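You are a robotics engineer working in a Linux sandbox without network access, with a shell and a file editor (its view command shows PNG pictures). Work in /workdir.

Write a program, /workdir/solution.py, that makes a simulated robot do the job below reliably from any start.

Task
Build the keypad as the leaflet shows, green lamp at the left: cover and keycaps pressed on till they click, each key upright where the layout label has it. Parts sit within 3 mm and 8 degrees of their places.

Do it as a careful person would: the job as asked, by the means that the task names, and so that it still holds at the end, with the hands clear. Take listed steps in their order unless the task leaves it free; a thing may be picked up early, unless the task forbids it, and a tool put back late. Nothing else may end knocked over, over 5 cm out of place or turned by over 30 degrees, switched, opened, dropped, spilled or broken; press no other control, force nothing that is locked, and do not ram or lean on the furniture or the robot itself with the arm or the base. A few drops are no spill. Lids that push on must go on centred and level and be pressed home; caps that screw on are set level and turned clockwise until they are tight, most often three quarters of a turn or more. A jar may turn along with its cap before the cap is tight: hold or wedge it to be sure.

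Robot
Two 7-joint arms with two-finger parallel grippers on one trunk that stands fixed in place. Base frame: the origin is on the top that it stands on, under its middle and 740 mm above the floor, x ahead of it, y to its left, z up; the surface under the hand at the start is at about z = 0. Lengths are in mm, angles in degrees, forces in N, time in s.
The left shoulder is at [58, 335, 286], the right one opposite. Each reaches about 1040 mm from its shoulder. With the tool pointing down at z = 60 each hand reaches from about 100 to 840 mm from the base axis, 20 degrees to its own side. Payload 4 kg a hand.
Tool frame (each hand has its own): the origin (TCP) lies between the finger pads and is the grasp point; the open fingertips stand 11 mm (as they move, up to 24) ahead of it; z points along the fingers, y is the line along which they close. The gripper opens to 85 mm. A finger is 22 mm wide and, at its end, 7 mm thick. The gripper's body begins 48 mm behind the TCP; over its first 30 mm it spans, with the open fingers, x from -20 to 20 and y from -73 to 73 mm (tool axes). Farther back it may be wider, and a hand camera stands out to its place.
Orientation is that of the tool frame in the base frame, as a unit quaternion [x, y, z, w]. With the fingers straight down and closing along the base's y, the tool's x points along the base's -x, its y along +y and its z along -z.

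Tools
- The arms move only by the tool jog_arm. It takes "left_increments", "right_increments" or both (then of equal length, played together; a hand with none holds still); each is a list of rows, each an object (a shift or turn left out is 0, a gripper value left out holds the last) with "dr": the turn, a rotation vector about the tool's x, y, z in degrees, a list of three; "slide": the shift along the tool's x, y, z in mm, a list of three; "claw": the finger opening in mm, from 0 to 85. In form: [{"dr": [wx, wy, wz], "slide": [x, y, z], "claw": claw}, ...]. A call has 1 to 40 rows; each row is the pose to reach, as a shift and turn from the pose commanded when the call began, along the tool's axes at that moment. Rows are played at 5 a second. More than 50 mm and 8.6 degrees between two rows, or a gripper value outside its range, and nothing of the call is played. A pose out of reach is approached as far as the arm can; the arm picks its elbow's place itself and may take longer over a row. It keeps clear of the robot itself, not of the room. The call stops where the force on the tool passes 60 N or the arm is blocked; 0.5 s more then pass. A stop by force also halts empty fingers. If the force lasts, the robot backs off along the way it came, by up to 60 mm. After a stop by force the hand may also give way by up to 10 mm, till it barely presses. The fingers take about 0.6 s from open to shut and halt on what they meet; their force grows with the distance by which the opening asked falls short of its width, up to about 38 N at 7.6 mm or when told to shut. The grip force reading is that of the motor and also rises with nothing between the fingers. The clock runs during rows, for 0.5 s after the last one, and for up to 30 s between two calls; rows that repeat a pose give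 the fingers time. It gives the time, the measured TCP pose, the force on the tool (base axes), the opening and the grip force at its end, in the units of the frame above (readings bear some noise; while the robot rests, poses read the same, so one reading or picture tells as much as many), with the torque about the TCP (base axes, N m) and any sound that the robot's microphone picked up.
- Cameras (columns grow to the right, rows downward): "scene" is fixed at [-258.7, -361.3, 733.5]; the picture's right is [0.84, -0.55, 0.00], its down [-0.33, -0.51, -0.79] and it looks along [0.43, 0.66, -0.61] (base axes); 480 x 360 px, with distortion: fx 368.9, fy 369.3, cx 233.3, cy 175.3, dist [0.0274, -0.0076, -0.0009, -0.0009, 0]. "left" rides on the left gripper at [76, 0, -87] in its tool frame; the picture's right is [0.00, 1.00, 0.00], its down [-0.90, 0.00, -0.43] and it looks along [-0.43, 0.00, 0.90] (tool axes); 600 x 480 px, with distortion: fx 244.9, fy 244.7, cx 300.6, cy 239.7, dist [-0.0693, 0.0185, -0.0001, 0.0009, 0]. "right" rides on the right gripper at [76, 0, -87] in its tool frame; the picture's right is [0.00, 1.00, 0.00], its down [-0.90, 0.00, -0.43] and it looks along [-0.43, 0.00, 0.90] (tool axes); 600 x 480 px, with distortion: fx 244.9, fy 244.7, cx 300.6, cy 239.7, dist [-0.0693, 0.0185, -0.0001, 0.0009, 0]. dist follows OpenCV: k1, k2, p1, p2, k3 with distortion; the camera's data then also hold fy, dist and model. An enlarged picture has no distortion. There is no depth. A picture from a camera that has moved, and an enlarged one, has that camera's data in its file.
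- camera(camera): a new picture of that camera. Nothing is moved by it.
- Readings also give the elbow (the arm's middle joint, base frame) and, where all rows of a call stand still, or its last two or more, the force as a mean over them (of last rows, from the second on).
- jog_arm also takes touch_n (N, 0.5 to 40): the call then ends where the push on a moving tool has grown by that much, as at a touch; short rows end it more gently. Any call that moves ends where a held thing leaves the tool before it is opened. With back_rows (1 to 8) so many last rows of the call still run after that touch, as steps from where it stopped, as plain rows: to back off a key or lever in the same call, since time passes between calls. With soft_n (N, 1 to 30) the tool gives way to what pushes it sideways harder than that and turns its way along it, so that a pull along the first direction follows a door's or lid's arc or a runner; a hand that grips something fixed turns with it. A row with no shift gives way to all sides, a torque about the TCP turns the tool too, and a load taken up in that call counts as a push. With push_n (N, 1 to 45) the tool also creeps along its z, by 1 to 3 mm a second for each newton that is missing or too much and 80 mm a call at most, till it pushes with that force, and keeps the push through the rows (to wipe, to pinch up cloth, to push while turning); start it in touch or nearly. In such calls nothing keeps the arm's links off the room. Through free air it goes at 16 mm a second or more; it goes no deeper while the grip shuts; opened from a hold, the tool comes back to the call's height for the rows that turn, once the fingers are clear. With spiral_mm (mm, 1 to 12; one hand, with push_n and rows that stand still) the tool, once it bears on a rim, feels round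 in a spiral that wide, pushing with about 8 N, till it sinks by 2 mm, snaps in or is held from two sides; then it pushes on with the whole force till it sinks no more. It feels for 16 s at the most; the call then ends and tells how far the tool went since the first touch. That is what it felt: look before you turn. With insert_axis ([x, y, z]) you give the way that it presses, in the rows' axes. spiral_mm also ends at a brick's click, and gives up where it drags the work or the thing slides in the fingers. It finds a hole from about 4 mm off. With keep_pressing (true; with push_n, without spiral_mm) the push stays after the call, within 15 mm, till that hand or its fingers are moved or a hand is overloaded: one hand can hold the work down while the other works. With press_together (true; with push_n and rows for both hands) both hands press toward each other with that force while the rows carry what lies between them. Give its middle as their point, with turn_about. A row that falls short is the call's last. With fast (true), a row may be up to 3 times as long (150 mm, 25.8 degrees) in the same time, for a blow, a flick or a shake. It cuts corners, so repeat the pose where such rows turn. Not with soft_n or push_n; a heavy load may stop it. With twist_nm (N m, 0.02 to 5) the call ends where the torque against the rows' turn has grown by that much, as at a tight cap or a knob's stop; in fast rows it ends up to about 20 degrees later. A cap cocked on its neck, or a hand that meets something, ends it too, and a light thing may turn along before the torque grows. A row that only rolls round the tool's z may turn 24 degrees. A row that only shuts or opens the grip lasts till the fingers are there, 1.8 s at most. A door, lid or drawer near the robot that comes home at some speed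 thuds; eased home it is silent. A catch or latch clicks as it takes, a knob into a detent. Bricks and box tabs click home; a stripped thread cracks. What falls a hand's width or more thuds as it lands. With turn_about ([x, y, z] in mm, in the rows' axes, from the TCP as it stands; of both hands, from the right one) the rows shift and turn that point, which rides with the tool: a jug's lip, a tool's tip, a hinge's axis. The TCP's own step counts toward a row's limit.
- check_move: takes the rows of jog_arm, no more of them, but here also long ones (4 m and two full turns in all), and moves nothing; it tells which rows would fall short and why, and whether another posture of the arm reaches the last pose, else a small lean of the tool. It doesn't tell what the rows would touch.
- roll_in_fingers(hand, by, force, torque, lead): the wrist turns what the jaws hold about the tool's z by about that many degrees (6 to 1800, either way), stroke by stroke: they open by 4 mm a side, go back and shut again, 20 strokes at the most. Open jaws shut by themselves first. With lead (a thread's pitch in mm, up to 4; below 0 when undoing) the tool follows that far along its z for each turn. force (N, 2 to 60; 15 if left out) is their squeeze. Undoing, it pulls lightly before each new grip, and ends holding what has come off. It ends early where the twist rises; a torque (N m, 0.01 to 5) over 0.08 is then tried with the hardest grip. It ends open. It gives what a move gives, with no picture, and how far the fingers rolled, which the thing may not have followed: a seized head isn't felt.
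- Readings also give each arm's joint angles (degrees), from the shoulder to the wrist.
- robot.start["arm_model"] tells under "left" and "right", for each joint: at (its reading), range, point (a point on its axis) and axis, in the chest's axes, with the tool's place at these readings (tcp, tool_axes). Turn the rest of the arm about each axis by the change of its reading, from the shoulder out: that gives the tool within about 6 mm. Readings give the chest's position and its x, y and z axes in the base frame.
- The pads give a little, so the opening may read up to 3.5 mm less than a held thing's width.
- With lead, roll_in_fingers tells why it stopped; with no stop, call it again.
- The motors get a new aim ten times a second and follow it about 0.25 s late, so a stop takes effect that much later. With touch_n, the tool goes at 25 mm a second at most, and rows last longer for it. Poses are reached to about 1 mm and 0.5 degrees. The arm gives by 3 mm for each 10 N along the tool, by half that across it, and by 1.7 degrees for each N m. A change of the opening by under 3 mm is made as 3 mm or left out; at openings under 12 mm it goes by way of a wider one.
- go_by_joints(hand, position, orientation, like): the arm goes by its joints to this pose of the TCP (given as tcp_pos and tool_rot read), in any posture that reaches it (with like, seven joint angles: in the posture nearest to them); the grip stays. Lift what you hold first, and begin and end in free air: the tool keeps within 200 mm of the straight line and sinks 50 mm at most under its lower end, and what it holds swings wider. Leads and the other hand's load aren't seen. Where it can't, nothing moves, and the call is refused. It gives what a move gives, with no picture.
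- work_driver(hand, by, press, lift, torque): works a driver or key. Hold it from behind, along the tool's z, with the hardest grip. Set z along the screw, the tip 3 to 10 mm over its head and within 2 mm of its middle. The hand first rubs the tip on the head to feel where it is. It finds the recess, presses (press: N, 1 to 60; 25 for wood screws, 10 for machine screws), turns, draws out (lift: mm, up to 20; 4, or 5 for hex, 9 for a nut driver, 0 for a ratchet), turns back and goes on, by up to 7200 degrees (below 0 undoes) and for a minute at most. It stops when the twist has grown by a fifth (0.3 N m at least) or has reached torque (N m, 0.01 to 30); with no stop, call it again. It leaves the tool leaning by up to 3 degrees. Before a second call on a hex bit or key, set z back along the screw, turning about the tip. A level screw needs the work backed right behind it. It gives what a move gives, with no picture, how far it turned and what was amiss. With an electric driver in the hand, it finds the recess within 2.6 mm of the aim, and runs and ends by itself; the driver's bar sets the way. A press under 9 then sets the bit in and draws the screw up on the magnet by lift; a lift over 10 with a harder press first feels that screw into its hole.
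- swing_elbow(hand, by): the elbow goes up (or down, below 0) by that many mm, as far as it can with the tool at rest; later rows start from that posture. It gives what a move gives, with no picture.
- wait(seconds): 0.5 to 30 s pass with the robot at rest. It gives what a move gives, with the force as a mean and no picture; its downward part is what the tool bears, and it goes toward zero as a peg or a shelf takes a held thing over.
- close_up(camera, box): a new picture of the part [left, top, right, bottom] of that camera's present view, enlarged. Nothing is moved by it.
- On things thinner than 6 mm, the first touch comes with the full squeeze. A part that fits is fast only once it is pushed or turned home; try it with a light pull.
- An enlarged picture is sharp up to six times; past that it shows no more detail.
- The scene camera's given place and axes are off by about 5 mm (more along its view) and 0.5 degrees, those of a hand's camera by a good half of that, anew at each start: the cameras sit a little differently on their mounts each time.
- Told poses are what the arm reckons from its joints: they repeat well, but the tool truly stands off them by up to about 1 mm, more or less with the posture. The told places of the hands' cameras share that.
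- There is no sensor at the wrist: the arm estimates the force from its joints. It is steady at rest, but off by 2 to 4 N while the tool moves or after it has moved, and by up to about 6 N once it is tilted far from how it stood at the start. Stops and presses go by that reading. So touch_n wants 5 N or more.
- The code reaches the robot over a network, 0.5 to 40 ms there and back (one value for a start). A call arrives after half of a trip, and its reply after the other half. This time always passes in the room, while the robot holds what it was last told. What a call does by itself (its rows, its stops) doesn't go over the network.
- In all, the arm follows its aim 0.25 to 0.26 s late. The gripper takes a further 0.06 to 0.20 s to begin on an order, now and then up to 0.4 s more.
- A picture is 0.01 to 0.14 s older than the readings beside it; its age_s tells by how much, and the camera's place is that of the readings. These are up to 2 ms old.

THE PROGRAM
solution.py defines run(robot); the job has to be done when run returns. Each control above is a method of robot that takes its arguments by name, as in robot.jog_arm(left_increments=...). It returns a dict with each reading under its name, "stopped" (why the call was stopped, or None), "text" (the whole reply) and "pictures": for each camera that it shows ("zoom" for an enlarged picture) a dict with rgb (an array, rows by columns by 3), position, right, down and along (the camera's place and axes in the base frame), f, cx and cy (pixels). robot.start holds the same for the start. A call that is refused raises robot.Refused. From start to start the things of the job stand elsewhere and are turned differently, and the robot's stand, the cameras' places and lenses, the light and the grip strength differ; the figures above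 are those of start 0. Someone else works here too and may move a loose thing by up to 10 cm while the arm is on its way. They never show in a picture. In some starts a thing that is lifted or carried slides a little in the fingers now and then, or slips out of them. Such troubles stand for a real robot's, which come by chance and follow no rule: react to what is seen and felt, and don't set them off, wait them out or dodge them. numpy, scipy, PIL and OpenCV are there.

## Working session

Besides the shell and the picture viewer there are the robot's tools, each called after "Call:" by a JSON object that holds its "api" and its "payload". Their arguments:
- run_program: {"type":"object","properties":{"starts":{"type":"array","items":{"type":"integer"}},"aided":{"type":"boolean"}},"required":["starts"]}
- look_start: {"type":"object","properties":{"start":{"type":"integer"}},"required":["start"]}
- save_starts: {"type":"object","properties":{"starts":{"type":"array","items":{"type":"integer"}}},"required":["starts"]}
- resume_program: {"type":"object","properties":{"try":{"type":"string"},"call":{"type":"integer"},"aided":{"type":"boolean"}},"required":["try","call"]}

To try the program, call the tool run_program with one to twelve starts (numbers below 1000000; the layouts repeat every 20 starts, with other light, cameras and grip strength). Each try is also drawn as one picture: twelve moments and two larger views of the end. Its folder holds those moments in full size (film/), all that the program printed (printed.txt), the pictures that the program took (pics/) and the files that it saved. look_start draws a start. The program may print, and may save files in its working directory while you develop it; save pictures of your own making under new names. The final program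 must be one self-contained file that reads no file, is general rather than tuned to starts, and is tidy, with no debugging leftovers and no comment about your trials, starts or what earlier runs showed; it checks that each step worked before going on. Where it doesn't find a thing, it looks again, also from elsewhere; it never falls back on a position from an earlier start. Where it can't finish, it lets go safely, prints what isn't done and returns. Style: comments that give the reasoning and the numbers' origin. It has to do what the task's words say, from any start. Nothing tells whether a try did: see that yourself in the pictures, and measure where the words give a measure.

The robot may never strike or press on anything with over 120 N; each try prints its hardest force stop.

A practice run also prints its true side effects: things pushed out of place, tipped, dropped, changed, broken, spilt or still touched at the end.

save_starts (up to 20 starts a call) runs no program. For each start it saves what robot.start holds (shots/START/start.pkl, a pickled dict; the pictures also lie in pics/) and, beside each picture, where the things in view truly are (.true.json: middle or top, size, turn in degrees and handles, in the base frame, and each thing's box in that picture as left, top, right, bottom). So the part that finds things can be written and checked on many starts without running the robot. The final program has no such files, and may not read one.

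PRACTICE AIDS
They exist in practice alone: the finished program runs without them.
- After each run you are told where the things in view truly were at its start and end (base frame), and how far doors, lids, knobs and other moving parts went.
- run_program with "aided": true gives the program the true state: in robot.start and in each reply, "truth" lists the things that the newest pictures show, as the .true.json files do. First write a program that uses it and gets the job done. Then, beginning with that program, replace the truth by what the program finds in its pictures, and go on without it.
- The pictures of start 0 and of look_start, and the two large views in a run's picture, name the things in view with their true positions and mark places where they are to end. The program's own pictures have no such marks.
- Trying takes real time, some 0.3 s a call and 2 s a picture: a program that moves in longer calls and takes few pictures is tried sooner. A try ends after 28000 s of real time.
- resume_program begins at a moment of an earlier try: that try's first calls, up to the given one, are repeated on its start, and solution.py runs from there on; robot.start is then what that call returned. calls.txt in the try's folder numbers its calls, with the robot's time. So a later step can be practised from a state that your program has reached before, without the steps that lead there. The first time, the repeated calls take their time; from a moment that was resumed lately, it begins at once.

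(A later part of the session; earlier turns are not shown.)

```bash
cd /workdir; cat src/10_head.py; cat runs/026_start0/log.txt | head -300
```

```text
"""Builds the keypad in its jig, in the leaflet's order.

Back plate into the nest, circuit sheet and dome sheet onto its pins, cover
pressed on with its lamp at the left, then the far and the near row of keycaps.

All places come from the hand cameras. A camera is first calibrated on the jig,
and which key goes where is read off the jig's layout label. Each part is
measured three times: before it is gripped (it may have been moved), in the
fingers just above its place (it may have slid), and after it has been let go.

Lengths are in mm, angles in degrees, forces in N. A thing's frame lies in the
middle of its underside, with x to the right and y away from the robot when it
is the right way round. Sizes and colours were measured in pictures of the kit.
"""
import itertools
from dataclasses import dataclass

import cv2
import numpy as np
from scipy.ndimage import gaussian_filter1d, maximum_filter
from scipy.optimize import least_squares, linear_sum_assignment
from scipy.spatial.transform import Rotation


class Setback(Exception):
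    """A step did not work out; it may be tried again after a new look."""


class Stuck(Exception):
    """The job cannot go on."""


# ------------------------------------------------------------------ geometry

def frame(x=0.0, y=0.0, z=0.0, yaw=0.0, pitch=0.0, roll=0.0):
    """The 4 x 4 pose with this shift and these turns about z, y and x."""
    pose = np.eye(4)
    pose[:3, :3] = Rotation.from_euler("ZYX", [yaw, pitch, roll], degrees=True).as_matrix()
    pose[:3, 3] = x, y, z
    return pose


def numbers(pose):
    """The six arguments of frame() that give this pose."""
    return np.r_[pose[:3, 3], Rotation.from_matrix(pose[:3, :3]).as_euler("ZYX", degrees=True)]


def between(first, second):
    """The second pose as seen from the first."""
    return np.linalg.solve(first, second)


def moved(pose, points):
    return np.asarray(points, float) @ pose[:3, :3].T + pose[:3, 3]


def wrap(angle):
    return (angle + 180.0) % 360.0 - 180.0


def unit(vectors):
    return vectors / (np.linalg.norm(vectors, axis=-1, keepdims=True) + 1e-9)


def grid(xs, ys, z=0.0):
    """Points with a row for each y and a column for each x."""
    x, y = np.meshgrid(xs, ys)
    return np.stack([x, y, np.full(x.shape, z)], axis=-1)


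def rectangle(left, right, near, far, z, along=40, across=14):
    """An outline: a row for each point, with its place and the outline's direction.

    It runs anticlockwise, so the face that it bounds lies to its left. The
    corners are left out, as they are rounded.
    """
    corners = np.array([[left, near, z], [right, near, z], [right, far, z], [left, far, z]], float)
    sides = []
    for start, end, count in zip(corners, np.roll(corners, -1, 0), (along, across) * 2):
        way = unit(end - start)
        sides.append(np.c_[np.linspace(start + 2 * way, end - 2 * way, count),
                           np.tile(way, (count, 1))])
    return np.vstack(sides)


def hole(x, y, z, radius):
    """The outline of a hole: clockwise, as the face lies outside it."""
    turn = np.linspace(0, 2 * np.pi, 12, endpoint=False)
    cos, sin = np.cos(turn), np.sin(turn)
    return np.c_[x + radius * cos, y + radius * sin, z + 0 * turn, sin, -cos, 0 * turn]


# ------------------------------------------------------------------- the kit

@dataclass(frozen=True, eq=False)
class Part:
    name: str
    half: tuple        # half the length and the width of its top face
    top: float         # height of that face over its underside
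    colour: tuple      # of that face, where the label's paper shows as PAPER
    marks: tuple = ()  # points (x, y) by which its direction is told ...
    solid: bool = False  # ... which have its own colour (a tab), or not (holes, lamp)
    store: float = 0.0   # height of its underside where it is laid out
    seat: float = 0.0    # the same in the keypad

    @property
    def outline(self):
        x, y = self.half
        return rectangle(-x, x, -y, y, self.top)

    def box(self, margin=0.0):
        x, y = np.add(self.half, margin)
        return np.array(list(itertools.product((-x, x), (-y, y), (0.0, self.top))))


PAPER = (178, 178, 172)
TRAY_BLUE = (58, 92, 150)
HOLES = ((-107.7, 11.0), (107.7, 11.0))     # in both sheets, over the plate's pins
HOLE_RADIUS = 3.35

# The jig's marks lie on the blank head of its label, which is on the near side.
JIG = Part("jig", (144.0, 75.85), 12.0, (173, 152, 110), ((20, -16), (55, -16), (90, -16)))
PLATE = Part("back plate", (117.5, 27.8), 7.3, (118, 122, 126), ((124, -3), (124, 3)),
             solid=True, seat=12.0)
CIRCUIT = Part("circuit sheet", (114.3, 24.6), 0.8, (172, 181, 173), HOLES, store=28.0, seat=20.0)
DOMES = Part("dome sheet", (114.3, 24.6), 1.5, (69, 139, 144), HOLES, store=28.0, seat=20.8)
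COVER = Part("cover", (117.7, 27.8), 10.0, (54, 55, 55), ((-111, 0),), seat=20.0)
KEY = Part("keycap", (7.93, 7.93), 15.0, PAPER, store=4.0, seat=30.0)
SHEETS = (CIRCUIT, DOMES)

NEST = frame(y=31.45)                       # the nest's middle on the jig's board
LABEL = rectangle(-114.0, 114.0, -72.55, -10.55, JIG.top)
PIN_TOP = 27.0
STEM_TOP = 36.0

# The keys' places in the leaflet's order: (row, column), the far row first.
SLOTS = list(itertools.product(range(2), range(8)))
KEY_PITCH = 27.0
CELL_ROWS = (-34.2, -58.9)                  # y of the label's two rows on the jig


def stem_of(slot):
    """Where a key belongs, seen from the keypad's middle at table height."""
    row, column = SLOTS[slot]
    return frame((column - 3.5) * KEY_PITCH, (0.5 - row) * KEY_PITCH, KEY.seat)


def tip_ahead(opening):
    """How far the fingertips stand ahead of the TCP: they swing forward as they close."""
    return float(np.interp(opening, [0, 18, 30, 49, 56, 70, 85],
                           [24.2, 24.3, 23.5, 21.3, 19.8, 16.3, 10.8]))


   #1 camera 
   #2 camera 
   #3 t=1.0 l 2 [ 423.4  621.4  330.8 -360.     0. ] F [0.7, -0.7, 1.2] w 85.1 0.2 j [-23, 22, 24, 76, -9, 84, -133] 
   #4 t=1.9 r 2 [376.2    5.8  330.    -0.11  -0.11] F [0.9, 0.3, -0.3] w 85.1 0.1 j [47, 21, 0, 76, 0, 83, 133] 
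   #5 t=7.6 r 26 [ 180.9  -660.3   329.4  -179.54    0.  ] F [1.3, 2.9, 1.2] w 85.1 0.0 j [-12, 10, 69, 97, -10, 79, 83] 
   #6 t=12.9 l 24 [ 285.1   331.8   307.6  -165.05   -3.13] F [-1.3, 0.9, 2.4] w 85.1 0.1 j [-5, -8, -3, 114, -1, 77, -12] 
   #7 camera 
  measure jig 8 [247.94 340.39   7.66  89.78  -0.18  -0.44] ('vs guess', array([-0.61, -1.94,  7.66, -0.22, -0.18, -0.44])) 
== calibrating on the jig
   #8 t=15.1 l 7 [ 250.5   340.6   158.1  -179.87  -15.74] F [0.4, 0.1, 2.4] w 85.1 0.0 j [-4, 10, -2, 130, 1, 55, 2] 
   #9 close_up [62, 0, 537, 380]
  measure jig 8 [249.67 338.66   6.    89.77  -0.18  -0.18] ('vs guess', array([ 1.28, -1.74,  6.  , -0.23, -0.18, -0.18])) 
   #10 t=20.1 l 22 [253.8  337.1  268.1  -30.38  -2.94] F [-1.0, -0.5, 1.3] w 85.1 0.1 j [-23, -16, -13, 126, -6, 67, -137] 
   #11 close_up [137, 16, 463, 277]
  measure jig 8 [238.07 338.58   8.03  89.79   0.05  -0.02] ('vs guess', array([ 1.19,  0.87,  8.03, -0.21,  0.05, -0.02])) 
   #12 t=27.3 l 33 [ 247.3   346.3   267.3  -269.84   -3.16] F [-1.7, -0.5, 0.7] w 85.1 0.0 j [22, -16, 16, 127, 8, 69, 81] 
   #13 close_up [134, 13, 465, 278]
  measure jig 8 [244.66 332.82   7.97  89.79  -0.1   -0.22] ('vs guess', array([ 1.44,  0.28,  7.97, -0.21, -0.1 , -0.22])) 
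  calibrate [-0.04  1.05  9.12 -0.09  0.3   0.12] [274.67 337.67  -0.13 -89.99   0.     0.  ]
   #14 t=30.2 l 11 [ 201.4   337.    152.8  -210.07  -16.04] F [-0.5, 0.8, 1.0] w 85.1 0.1 j [15, 5, 6, 140, 7, 51, 17] 
   #15 close_up [166, 29, 453, 258]
== laying the back plate
  measure back plate 8 [ 41.47 635.69   4.99 103.98  -1.01   0.61] ('vs guess', array([-2.76, -2.63,  4.99, -1.02, -1.01,  0.61])) [([38.0, 636.0, 7.0], 105.0, 0, [0.0, 15.0])]
   #16 t=33.8 l 13 [  -1.5   624.     90.8  -164.82   -3.24] F [0.4, -0.8, 2.1] w 85.1 0.0 j [-80, 22, 24, 131, -11, 29, 97] 
   #17 close_up [28, 0, 558, 424]
  measure back plate 8 [ 39.51 629.47   0.32 104.42  -0.31   0.13] ('vs guess', array([-4.79,  2.28, -4.67, -0.58, -0.31,  0.13])) [([38.0, 636.0, 7.0], 105.0, 0, [0.0, 15.0])]
  sight_jig [-0.  0.  0. -0.]
   #18 t=37.6 l 15 [ 28.6  673.3   49.2  -75.39 -19.69] F [-2.8, -0.8, 2.9] w 70.4 0.1 j [-69, 48, 44, 107, -35, 62, 28] 
   #19 close_up [80, 22, 513, 369]
  measure back plate 5 [ 39.86 629.04  -0.15 104.52  -0.08   0.03] ('vs guess', array([-0.51, -0.24, -0.47,  0.11,  0.24, -0.1 ])) [([38.0, 636.0, 7.0], 105.0, 0, [0.0, 15.0])]
   #20 t=40.2 l 10 [ 28.1  673.    24.4  -75.52 -19.68] F [-0.9, -2.0, 2.5] w 70.4 0.0 j [-70, 51, 43, 108, -37, 60, 28] 
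   #21 t=41.5 l 2 [ 28.1  673.1   24.6  -75.53 -19.59] F [-1.0, -1.9, 2.6] w 56.0 37.0 j [-70, 51, 43, 108, -37, 60, 28] 
   #22 t=43.0 l 5 [ 28.5  673.    36.1  -75.5  -19.61] F [-0.5, -2.7, -0.3] w 56.0 36.8 j [-69, 49, 44, 107, -36, 61, 28] 
   #23 t=49.5 l 30 [ 273.    291.2    53.1  -269.92  -19.55] F [-1.3, -0.4, -0.1] w 56.0 36.4 j [41, 29, 10, 142, 31, 24, 28] 
   #24 close_up [27, 0, 554, 421]
  measure back plate 6 [272.18 336.39  29.74 -89.98  -0.52  -0.06] ('vs guess', array([ 0.41, -0.76,  1.42, -0.06, -0.07, -0.07])) [([273.0, 330.0, 36.0], -90.0, 0, [28.0, 43.0])]
  sight_jig [-0.72  0.26  0.18 -0.  ]
   #25 t=50.5 l 2 [ 276.5   293.2    48.5  -270.29  -20.2 ] F [-0.4, 0.8, 2.0] w 56.0 37.2 j [41, 30, 11, 141, 32, 23, 28] 
   #26 t=51.4 l 2 [ 276.    292.1    49.3  -269.88  -20.11] F [-0.2, 0.4, 0.8] w 56.0 36.9 j [41, 30, 10, 141, 31, 23, 28] 
   #27 t=52.3 l 2 [ 275.5   293.7    48.6  -269.96  -19.79] F [-0.3, 0.1, 1.2] w 56.0 36.7 j [42, 30, 11, 142, 32, 22, 28] 
   #28 t=53.2 l 2 [ 275.    292.8    48.7  -269.85  -20.44] F [0.8, 1.3, -0.7] w 56.0 36.8 j [42, 30, 11, 141, 32, 23, 27] 
   #29 close_up [4, 0, 596, 473]
  measure back plate 6 [274.68 339.04  24.82 -89.76   0.92   0.13] ('vs guess', array([-0.68,  0.52, -1.23,  0.15,  0.54,  0.1 ])) [([275.0, 332.0, 32.0], -90.0, 1, [23.0, 41.0])]
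  sight_jig [-0.62  0.04  0.38 -0.03]
   #30 t=54.2 l 2 [ 275.4   292.6    51.   -269.84  -19.22] F [1.1, -0.1, -0.7] w 56.0 36.8 j [40, 29, 10, 142, 31, 23, 29] 
   #31 t=55.1 l 2 [ 275.6   292.5    50.7  -270.4   -19.87] F [-0.4, 0.7, 0.8] w 56.0 36.8 j [41, 30, 10, 141, 31, 23, 28] 
   #32 t=56.0 l 2 [ 273.5   292.2    51.   -269.84  -19.38] F [0.0, -0.2, -0.7] w 56.0 36.7 j [41, 29, 10, 142, 31, 23, 28] 
   #33 t=56.9 l 2 [ 275.7   292.7    50.6  -270.41  -19.28] F [-0.6, -1.0, 0.0] w 56.0 37.2 j [40, 29, 10, 142, 32, 23, 29] 
   #34 t=62.2 l 23 [ 275.4   292.7    36.8  -270.08  -19.71] F [-0.6, 1.0, 4.2] w 56.0 36.5 j [42, 33, 12, 142, 33, 19, 26] stopped in row 23 (left hand): the force on the tool changed by as much as was asked; the commanded pose now lies on the row's line, as far along as t
   #35 t=63.7 l 2 [ 275.2   292.8    36.8  -270.08  -19.55] F [-0.2, 1.4, 1.3] w 64.1 0.1 j [42, 32, 12, 142, 33, 19, 26] 
   #36 t=65.2 l 5 [ 275.    292.8    51.5  -270.09  -19.63] F [-2.0, 1.1, -0.9] w 64.1 0.0 j [41, 29, 10, 142, 31, 23, 28] 
   #37 t=68.7 l 15 [ 251.2   338.2   106.   -179.87  -15.98] F [0.5, -1.2, 1.6] w 85.1 0.0 j [14, 19, 20, 135, -7, 43, 12] 
   #38 close_up [17, 0, 579, 449]
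  measure back plate 8 [275.16 338.26  12.98  89.98  -0.04  -1.47] ('vs guess', array([-1.41,  1.51,  1.12, -0.02, -0.04, -1.47])) [([276.0, 332.0, 19.0], -90.0, 0, [12.0, 27.0])]
  sight_jig [ 0.12 -0.19 -0.1   0.  ]
== laying the circuit sheet
  measure circuit sheet 8 [386.79 632.45  33.71  88.89   0.79  -0.12] ('vs guess', array([-2.22, -0.57,  5.71, -1.11,  0.79, -0.12])) [([382.0, 630.0, 28.0], -91.0, 0, [28.0, 29.0])]
   #39 t=71.6 l 10 [ 326.4   631.8   106.4  -180.08    9.76] F [-3.0, -1.4, 1.4] w 85.1 0.0 j [-45, 26, 13, 118, -26, 33, 78] 
   #40 close_up [70, 0, 535, 371]
  measure circuit sheet 8 [381.44 630.27  27.92  88.99  -0.06  -0.18] ('vs guess', array([ 4.82,  1.35, -5.79, -1.01, -0.06, -0.18])) [([382.0, 630.0, 28.0], -91.0, 0, [28.0, 29.0])]
  sight_jig [-0.03 -0.01 -0.01  0.  ]
   #41 t=75.2 l 15 [382.4  675.7   71.9  -91.13 -20.28] F [-1.0, -1.4, 3.9] w 64.1 0.2 j [-34, 53, 38, 82, -39, 77, -7] 
   #42 close_up [92, 36, 503, 364]
  measure circuit sheet 5 [381.82 629.55  27.76 -90.97   0.08   0.03] ('vs guess', array([ 0.71,  0.39, -0.16,  0.04,  0.03, -0.15])) [([382.0, 630.0, 28.0], -91.0, 0, [28.0, 29.0])]
   #43 t=77.8 l 10 [382.5  675.    47.3  -91.07 -19.55] F [-1.3, -0.5, 4.7] w 64.1 0.2 j [-34, 55, 38, 84, -40, 74, -6] 
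   #44 t=79.3 l 2 [382.5  675.    47.3  -91.07 -19.55] F [-1.3, -0.5, 4.7] w 48.8 18.7 j [-34, 55, 38, 84, -40, 74, -6] 
   #45 t=80.8 l 5 [382.8  675.2   59.8  -91.07 -19.55] F [-2.3, -1.9, 0.6] w 48.8 17.9 j [-34, 54, 38, 83, -40, 75, -6] 
   #46 t=83.3 l 10 [275.4  383.5   53.7  -89.7  -20.28] F [-0.8, -2.1, 3.3] w 48.8 18.0 j [-12, 32, 34, 140, -53, 41, 3] 
   #47 close_up [49, 0, 552, 402]
  measure circuit sheet 6 [275.76 337.72  34.38 -89.35  -0.55  -0.02] ('vs guess', array([ 0.08,  0.16, -0.36,  0.34, -0.27,  0.12])) [([276.0, 338.0, 35.0], -89.0, 1, [33.0, 37.0])]
  sight_jig [ 0.24  0.2  -0.16  0.  ]
   #48 t=84.2 l 2 [275.6  384.    53.4  -90.6  -19.62] F [-1.5, -2.5, 2.0] w 48.8 18.1 j [-11, 32, 34, 140, -54, 40, 4] 
   #49 t=85.2 l 2 [275.7  384.    53.3  -90.45 -19.71] F [-0.7, -2.2, 2.2] w 48.8 17.7 j [-11, 32, 34, 140, -53, 41, 2] 
   #50 t=88.7 l 15 [275.9  383.9   44.6  -90.45 -19.71] F [-1.2, -0.9, 4.2] w 48.8 17.8 j [-12, 34, 33, 140, -55, 40, 5] 
   #51 t=89.8 l 2 [275.9  383.9   44.5  -90.45 -19.71] F [-1.1, -0.9, 4.4] w 58.0 0.1 j [-12, 34, 33, 140, -55, 40, 5] 
   #52 t=91.3 l 5 [275.6  383.7   60.1  -90.45 -19.71] F [-3.2, 0.3, -0.6] w 58.0 0.0 j [-10, 31, 35, 140, -51, 42, 0] 
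   #53 t=94.8 l 15 [ 252.1   338.8   110.5  -179.97  -15.98] F [-1.4, 0.3, 1.7] w 85.1 0.1 j [16, 18, 22, 135, -8, 44, 13] 
   #54 close_up [32, 0, 563, 424]
   #55 t=97.0 l 8 [ 280.6   338.1   307.5  -179.89   -3.09] F [-1.4, -1.7, -0.3] w 85.1 0.0 j [25, -10, 22, 115, 4, 78, -4] 
   #56 camera 
  measure circuit sheet 8 [276.44 338.65  21.35  90.13   0.57   0.66] ('vs guess', array([-5.02,  1.78, -4.65,  0.13,  0.57,  0.66])) [([276.0, 338.0, 20.0], -90.0, 0, [20.0, 21.0])]
   #57 t=99.7 l 8 [ 253.2   338.5   112.9  -180.13  -15.74] F [0.4, -0.4, 2.7] w 85.1 0.1 j [18, 18, 24, 134, -8, 45, 13] 
   #58 close_up [39, 0, 563, 419]
  measure circuit sheet 8 [275.08 338.62  20.2   89.91  -0.06  -0.51] ('vs guess', array([-5.03,  0.36, -1.15, -0.09, -0.06, -0.51])) [([276.0, 338.0, 20.0], -90.0, 0, [20.0, 21.0])]
  sight_jig [-0.09 -0.22 -0.07  0.01]
== laying the dome sheet
  measure dome sheet 8 [299.93 633.88  28.16  91.01  -0.22  -0.11] ('vs guess', array([-0.79, -0.71,  0.16,  1.01, -0.22, -0.11])) [([300.0, 634.0, 31.0], -89.0, 0, [28.0, 34.0])]
   #59 t=102.8 l 10 [ 238.2   633.5    99.3  -180.01    9.76] F [-0.8, -0.7, 2.0] w 85.1 0.1 j [-54, 24, 18, 126, -31, 32, 97] 
   #60 close_up [60, 0, 532, 377]
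  measure dome sheet 8 [299.64 634.31  28.1   90.99   0.01  -0.09] ('vs guess', array([ 1.43, -0.71, -0.06,  0.99,  0.01, -0.09])) [([300.0, 634.0, 31.0], -89.0, 0, [28.0, 34.0])]
  sight_jig [-0.07 -0.02 -0.02 -0.  ]
   #61 t=106.5 l 15 [298.9  681.8   74.2  -88.87 -20.12] F [-2.1, -2.1, 3.2] w 64.1 0.0 j [-37, 51, 45, 92, -40, 76, 4] 
   #62 close_up [98, 42, 501, 365]
  measure dome sheet 5 [300.28 633.64  27.7  -88.94   0.08   0.09] ('vs guess', array([ 0.68,  0.62, -0.4 ,  0.07,  0.09,  0.  ])) [([300.0, 634.0, 31.0], -89.0, 0, [28.0, 34.0])]
   #63 t=109.0 l 10 [299.5 679.   49.5 -88.8 -19.7] F [-1.3, -2.0, 3.8] w 64.1 0.2 j [-37, 53, 44, 94, -42, 72, 6] 
   #64 t=110.3 l 2 [299.5  679.7   50.5  -88.8  -19.54] F [-2.9, -1.5, 6.1] w 25.9 5.4 j [-37, 53, 44, 94, -42, 72, 6] 
   #65 t=111.8 l 5 [299.5  679.7   61.5  -88.8  -19.54] F [-0.9, 0.4, -0.1] w 25.9 5.6 j [-36, 52, 46, 93, -42, 74, 6] 
   #66 t=114.3 l 10 [274.5  384.1   58.3  -90.08 -20.03] F [-1.0, 0.0, 2.3] w 25.9 5.7 j [-6, 33, 42, 140, -54, 45, 6] 
   #67 close_up [57, 0, 548, 393]
  measure dome sheet 6 [273.93 337.58  35.73 -90.31  -0.23   0.08] ('vs guess', array([ 0.26, -0.51, -0.16, -0.23, -0.2 ,  0.06])) [([274.0, 339.0, 39.0], -90.0, 0, [35.0, 42.0])]
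  sight_jig [ 0.51  0.15 -0.08  0.02]
   #68 t=115.3 l 2 [275.8  384.9   57.2  -90.08 -20.03] F [-2.0, -0.3, 2.0] w 25.9 5.5 j [-6, 34, 42, 140, -55, 45, 6] 
   #69 t=116.2 l 2 [275.8  384.8   58.3  -89.59 -19.95] F [-2.5, -0.5, 3.0] w 25.9 5.4 j [-6, 33, 42, 140, -55, 45, 5] 
   #70 t=117.1 l 2 [275.9  383.3   57.   -89.59 -19.95] F [-2.7, -1.7, 3.1] w 25.9 5.4 j [-6, 33, 42, 140, -55, 45, 6] 
   #71 t=118.0 l 2 [276.1  385.1   57.5  -89.85 -19.46] F [-1.3, -1.5, 3.3] w 25.9 5.0 j [-5, 33, 42, 140, -55, 45, 5] 
   #72 t=118.9 l 2 [275.6  383.6   51.5  -89.85 -19.46] F [-0.5, 0.4, 2.8] w 25.9 5.3 j [-6, 34, 41, 141, -56, 44, 7] 
   #73 t=119.8 l 2 [276.2  384.9   51.5  -89.99 -20.12] F [-3.0, -1.3, 2.9] w 25.9 5.8 j [-7, 35, 41, 140, -56, 45, 7] 
   #74 t=120.7 l 2 [275.8  383.8   51.3  -89.48 -20.12] F [-2.4, -1.5, 3.1] w 25.9 5.1 j [-7, 35, 41, 141, -57, 44, 8] 
   #75 t=121.6 l 2 [275.2  384.3   51.1  -90.01 -19.46] F [-0.9, -1.4, 0.9] w 25.9 4.9 j [-6, 34, 41, 141, -56, 44, 7] 
   #76 t=122.9 l 2 [275.2  384.3   51.   -90.01 -19.46] F [-1.1, -1.4, 1.1] w 62.8 0.1 j [-6, 34, 41, 141, -56, 44, 7] 
   #77 t=124.5 l 5 [275.2  384.9   66.   -90.01 -19.46] F [-1.9, -1.6, 1.2] w 62.8 0.1 j [-4, 32, 44, 140, -52, 46, 3] 
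   #78 t=128.0 l 15 [ 252.    338.1   112.1  -179.74  -15.87] F [-0.9, -1.5, 1.6] w 85.1 0.0 j [24, 19, 33, 135, -11, 45, 18] 
   #79 close_up [31, 0, 561, 423]
  measure dome sheet 8 [275.22 337.54  21.63  90.06  -0.3   -0.56] ('vs guess', array([ 0.16, -0.87,  0.96,  0.06, -0.3 , -0.56])) [([276.0, 338.0, 24.0], -90.0, 0, [21.0, 26.0])]
  sight_jig [ 0.06 -0.29 -0.09  0.  ]
== laying the cover
  measure cover 8 [383.47 338.92   0.76  91.27   0.24   0.64] ('vs guess', array([ 1.25, -0.25,  0.76,  1.27,  0.24,  0.64])) [([384.0, 339.0, 8.0], -89.0, 0, [0.0, 16.0])]
   #80 t=130.1 l 6 [ 347.    339.1   121.8  -180.12   -3.21] F [-2.0, -2.1, 1.1] w 85.1 0.1 j [23, 18, 31, 129, -14, 40, 18] 
   #81 close_up [84, 0, 515, 344]
  measure cover 8 [383.21 338.56  -0.33  91.32  -0.1   -0.6 ] ('vs guess', array([ 0.64, -0.74, -1.09,  1.32, -0.1 , -0.6 ])) [([384.0, 339.0, 8.0], -89.0, 0, [0.0, 16.0])]
  sight_jig [ 0.   -0.06 -0.11 -0.02]
   #82 t=133.7 l 15 [381.8  383.9   48.   -88.63 -19.79] F [-1.9, -2.1, 1.2] w 70.4 0.1 j [2, 40, 40, 124, -56, 52, -12] 
   #83 close_up [82, 21, 520, 372]
  measure cover 5 None  [([363.0, 397.0, 8.0], -89.0, 0, [0.0, 16.0])]
!! laying the cover: the cover is no longer where it was; trying again
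   #84 t=135.0 l 4 [381.9  383.6   90.4  -88.79 -19.79] F [-1.1, -1.6, 2.1] w 70.4 0.0 j [4, 34, 43, 123, -49, 56, -19] 
   #85 t=138.1 l 13 [ 348.4   329.    121.5  -164.83   -2.89] F [1.0, 0.8, -0.3] w 85.1 0.0 j [28, 19, 36, 129, -18, 40, 6] 
   #86 close_up [89, 0, 506, 333]
   #87 t=140.3 l 8 [ 319.3   339.4   300.7  -179.89   10.44] F [-0.5, -2.0, 1.1] w 85.1 0.1 j [40, -17, 30, 121, 12, 64, -14] 
   #88 camera 
  measure cover 8 [360.23 400.8   -0.09  91.03  -0.21   0.  ] ('vs guess', array([ 0.13, -1.01, -0.09,  1.03, -0.21,  0.  ])) [([361.0, 401.0, 8.0], -89.0, 0, [0.0, 16.0])]
   #89 t=142.9 l 8 [ 323.1   400.4   120.6  -180.1    -3.21] F [-0.5, -0.8, 2.3] w 85.1 0.1 j [18, 18, 41, 132, -17, 39, 36] 
   #90 close_up [79, 0, 512, 346]
  measure cover 8 [359.86 400.45  -1.2   91.15  -0.01  -0.63] ('vs guess', array([ 0.65, -0.63, -1.11,  1.15, -0.01, -0.63])) [([361.0, 401.0, 8.0], -89.0, 0, [0.0, 16.0])]
  sight_jig [ 0.39  0.12 -0.21  0.  ]
   #91 t=146.5 l 15 [ 360.1   355.3    47.9  -268.97  -20.29] F [-0.2, -0.2, 1.7] w 70.4 0.1 j [34, 34, 25, 132, 16, 22, 62] 
   #92 close_up [76, 20, 514, 370]
  measure cover 5 None  [([361.0, 401.0, 8.0], -89.0, 0, [0.0, 16.0])]
!! laying the cover: the cover is no longer where it was; trying again
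   #93 t=147.8 l 4 [ 359.9   355.     90.   -268.99  -20.21] F [-1.2, -0.2, 0.7] w 70.4 0.0 j [36, 27, 27, 130, 15, 31, 65] 
   #94 t=150.9 l 13 [ 325.5   409.6   119.8  -194.94   -2.87] F [-0.6, -0.9, 2.0] w 85.1 0.0 j [14, 18, 36, 131, -15, 38, 48] 
   #95 close_up [91, 0, 505, 331]
  measure cover 8 [360.07 400.36  -0.86  91.13  -0.18  -0.89] ('vs guess', array([ 0.91, -1.22,  0.34,  1.13, -0.18, -0.89])) [([361.0, 401.0, 8.0], -89.0, 0, [0.0, 16.0])]
  sight_jig [ 0.28  0.23  0.01 -0.02]
   #96 t=154.2 l 13 [ 359.9   354.4    48.1  -268.88  -28.41] F [-1.4, 1.1, 3.7] w 70.4 0.1 j [43, 39, 29, 130, 21, 26, 51] 
   #97 close_up [76, 0, 510, 346]
  measure cover 5 None  [([361.0, 401.0, 8.0], -89.0, 0, [0.0, 16.0])]
!! laying the cover: the cover is no longer where it was; trying again
   #98 t=155.5 l 4 [ 359.8   354.1    89.8  -268.9   -28.33] F [-1.1, 1.5, 0.4] w 70.4 0.1 j [45, 32, 31, 129, 20, 34, 54] 
   #99 t=158.6 l 13 [ 325.4   410.1   120.9  -195.17   -2.98] F [0.2, -2.0, 1.0] w 85.1 0.1 j [14, 18, 36, 131, -14, 38, 48] 
   #100 close_up [91, 0, 505, 330]
  measure cover 8 [360.08 400.69  -0.52  91.13  -0.17  -0.99] ('vs guess', array([-1.67, -1.01,  0.34,  1.13, -0.17, -0.99])) [([361.0, 401.0, 8.0], -89.0, 0, [0.0, 16.0])]
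  sight_jig [ 0.02  0.12  0.06 -0.01]
   #101 t=162.6 l 17 [357.7  447.7   48.3  -88.57 -27.74] F [-2.2, -0.8, 1.9] w 70.4 0.1 j [-11, 47, 45, 118, -54, 67, 2] 
   #102 close_up [92, 4, 521, 347]
  measure cover 5 [360.87 399.28  -1.51 -88.52   0.05   0.93] ('vs guess', array([ 1.43,  0.74, -1.  ,  0.35, -0.12, -0.06])) [([361.0, 401.0, 8.0], -89.0, 0, [0.0, 16.0])]
   #103 t=165.0 l 10 [360.1  445.7   31.3  -88.58 -27.66] F [-1.2, -1.1, 3.9] w 70.4 0.0 j [-11, 50, 44, 118, -57, 66, 4] stopped in row 9 (left hand): the force on the tool changed by as much as was asked; the commanded pose now lies on the row's line, as far along as th
!! laying the cover: the fingers met something over the cover; trying again
   #104 t=166.5 l 5 [360.   445.7   89.8  -88.65 -27.72] F [-1.2, -1.7, 2.1] w 70.4 0.0 j [-8, 42, 48, 117, -49, 71, -3] 
   #105 t=169.8 l 14 [ 324.8   391.4   121.1  -165.05   -3.24] F [-1.4, -0.8, 0.4] w 85.1 0.0 j [23, 19, 45, 132, -21, 40, 23] 
   #106 close_up [87, 0, 507, 336]
  measure cover 8 [359.73 400.2   -1.    91.14  -0.12  -0.87] ('vs guess', array([ 0.51, -0.65, -0.47,  1.14, -0.12, -0.87])) [([361.0, 401.0, 8.0], -89.0, 0, [0.0, 16.0])]
  sight_jig [ 0.39 -0.   -0.03  0.01]
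   #107 t=173.4 l 13 [358.8  445.5   47.5  -88.76 -19.79] F [-0.4, -1.7, 4.1] w 70.4 0.1 j [-4, 44, 48, 122, -55, 59, -1] 
   #108 close_up [80, 21, 519, 372]
  measure cover 5 [361.28 399.55  -1.56 -88.52   0.01   0.79] ('vs guess', array([ 0.69,  1.52, -0.58,  0.34, -0.1 , -0.08])) [([361.0, 401.0, 8.0], -89.0, 0, [0.0, 16.0])]
   #109 t=175.8 l 10 [360.5  445.1   31.   -88.79 -19.79] F [-0.3, 0.2, 2.7] w 70.4 0.5 j [-5, 46, 46, 122, -58, 57, 1] stopped in row 9 (left hand): the force on the tool changed by as much as was asked; the commanded pose now lies on the row's line, as far along as th
!! laying the cover: the fingers met something over the cover; trying again
   #110 t=177.3 l 5 [359.4  445.1   89.6  -88.63 -20.11] F [-2.0, -1.9, 1.4] w 70.4 0.0 j [-2, 38, 51, 121, -48, 62, -7] 
   #111 t=180.4 l 13 [ 324.8   391.    120.2  -164.82   -2.79] F [0.2, 1.3, 2.2] w 85.1 0.1 j [22, 18, 44, 132, -20, 39, 22] 
   #112 close_up [89, 0, 506, 334]
  measure cover 8 [359.83 400.14  -1.05  91.14  -0.13  -0.85] ('vs guess', array([ 0.94, -1.1 , -0.06,  1.14, -0.13, -0.85])) [([361.0, 401.0, 8.0], -89.0, 0, [0.0, 16.0])]
  sight_jig [ 0.42  0.08 -0.07 -0.01]
   #113 t=183.8 l 14 [358.   447.4   47.6  -88.9  -33.72] F [-1.3, -2.8, 3.9] w 70.4 0.0 j [-15, 51, 45, 115, -54, 74, 4] 
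   #114 close_up [89, 0, 518, 342]
  measure cover 5 [360.9  399.17  -1.21 -88.47   0.05   0.9 ] ('vs guess', array([ 1.  ,  1.04, -0.17,  0.39, -0.07,  0.05])) [([361.0, 401.0, 8.0], -89.0, 0, [0.0, 16.0])]
   #115 t=186.2 l 10 [360.4  447.7   31.3  -88.43 -33.97] F [-1.1, -0.4, 4.6] w 70.4 0.3 j [-16, 53, 43, 114, -56, 73, 5] stopped in row 9 (left hand): the force on the tool changed by as much as was asked; the commanded pose now lies on the row's line, as far along as th
!! laying the cover: the fingers met something over the cover; trying again
   #116 t=187.8 l 5 [358.8  447.5   89.5  -88.36 -34.05] F [-1.8, -2.5, 1.1] w 70.4 0.2 j [-14, 45, 46, 114, -49, 77, -1] 
!! Stopped: laying the cover did not work in 6 tries. Not done: laying the cover, pressing the cover on, key 1 of the far row, key 2 of the far row, key 3 of the far row, key 4 of the far row, key 5 of the far row, key 6 of the far row, key 7 of the far row, key 8 of the far row, key 1 of the near row, key 2 of the near row, key 3 of the near row, key 4 of the near row, key 5 of the near row, key 6 of the near row, key 7 of the near row, key 8 of the near row
   #117 t=188.7 l 2 [358.7  447.3   90.7  -88.36 -34.05] F [-2.9, -3.3, -0.1] w 70.4 0.0 j [-14, 45, 46, 114, -49, 77, -1] 
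   #118 t=193.4 l 21 [ 179.9   660.8   329.9  -180.23    0.11] F [0.8, -0.6, 2.2] w 85.1 0.0 j [-32, 6, 43, 97, -4, 78, 76] 
```

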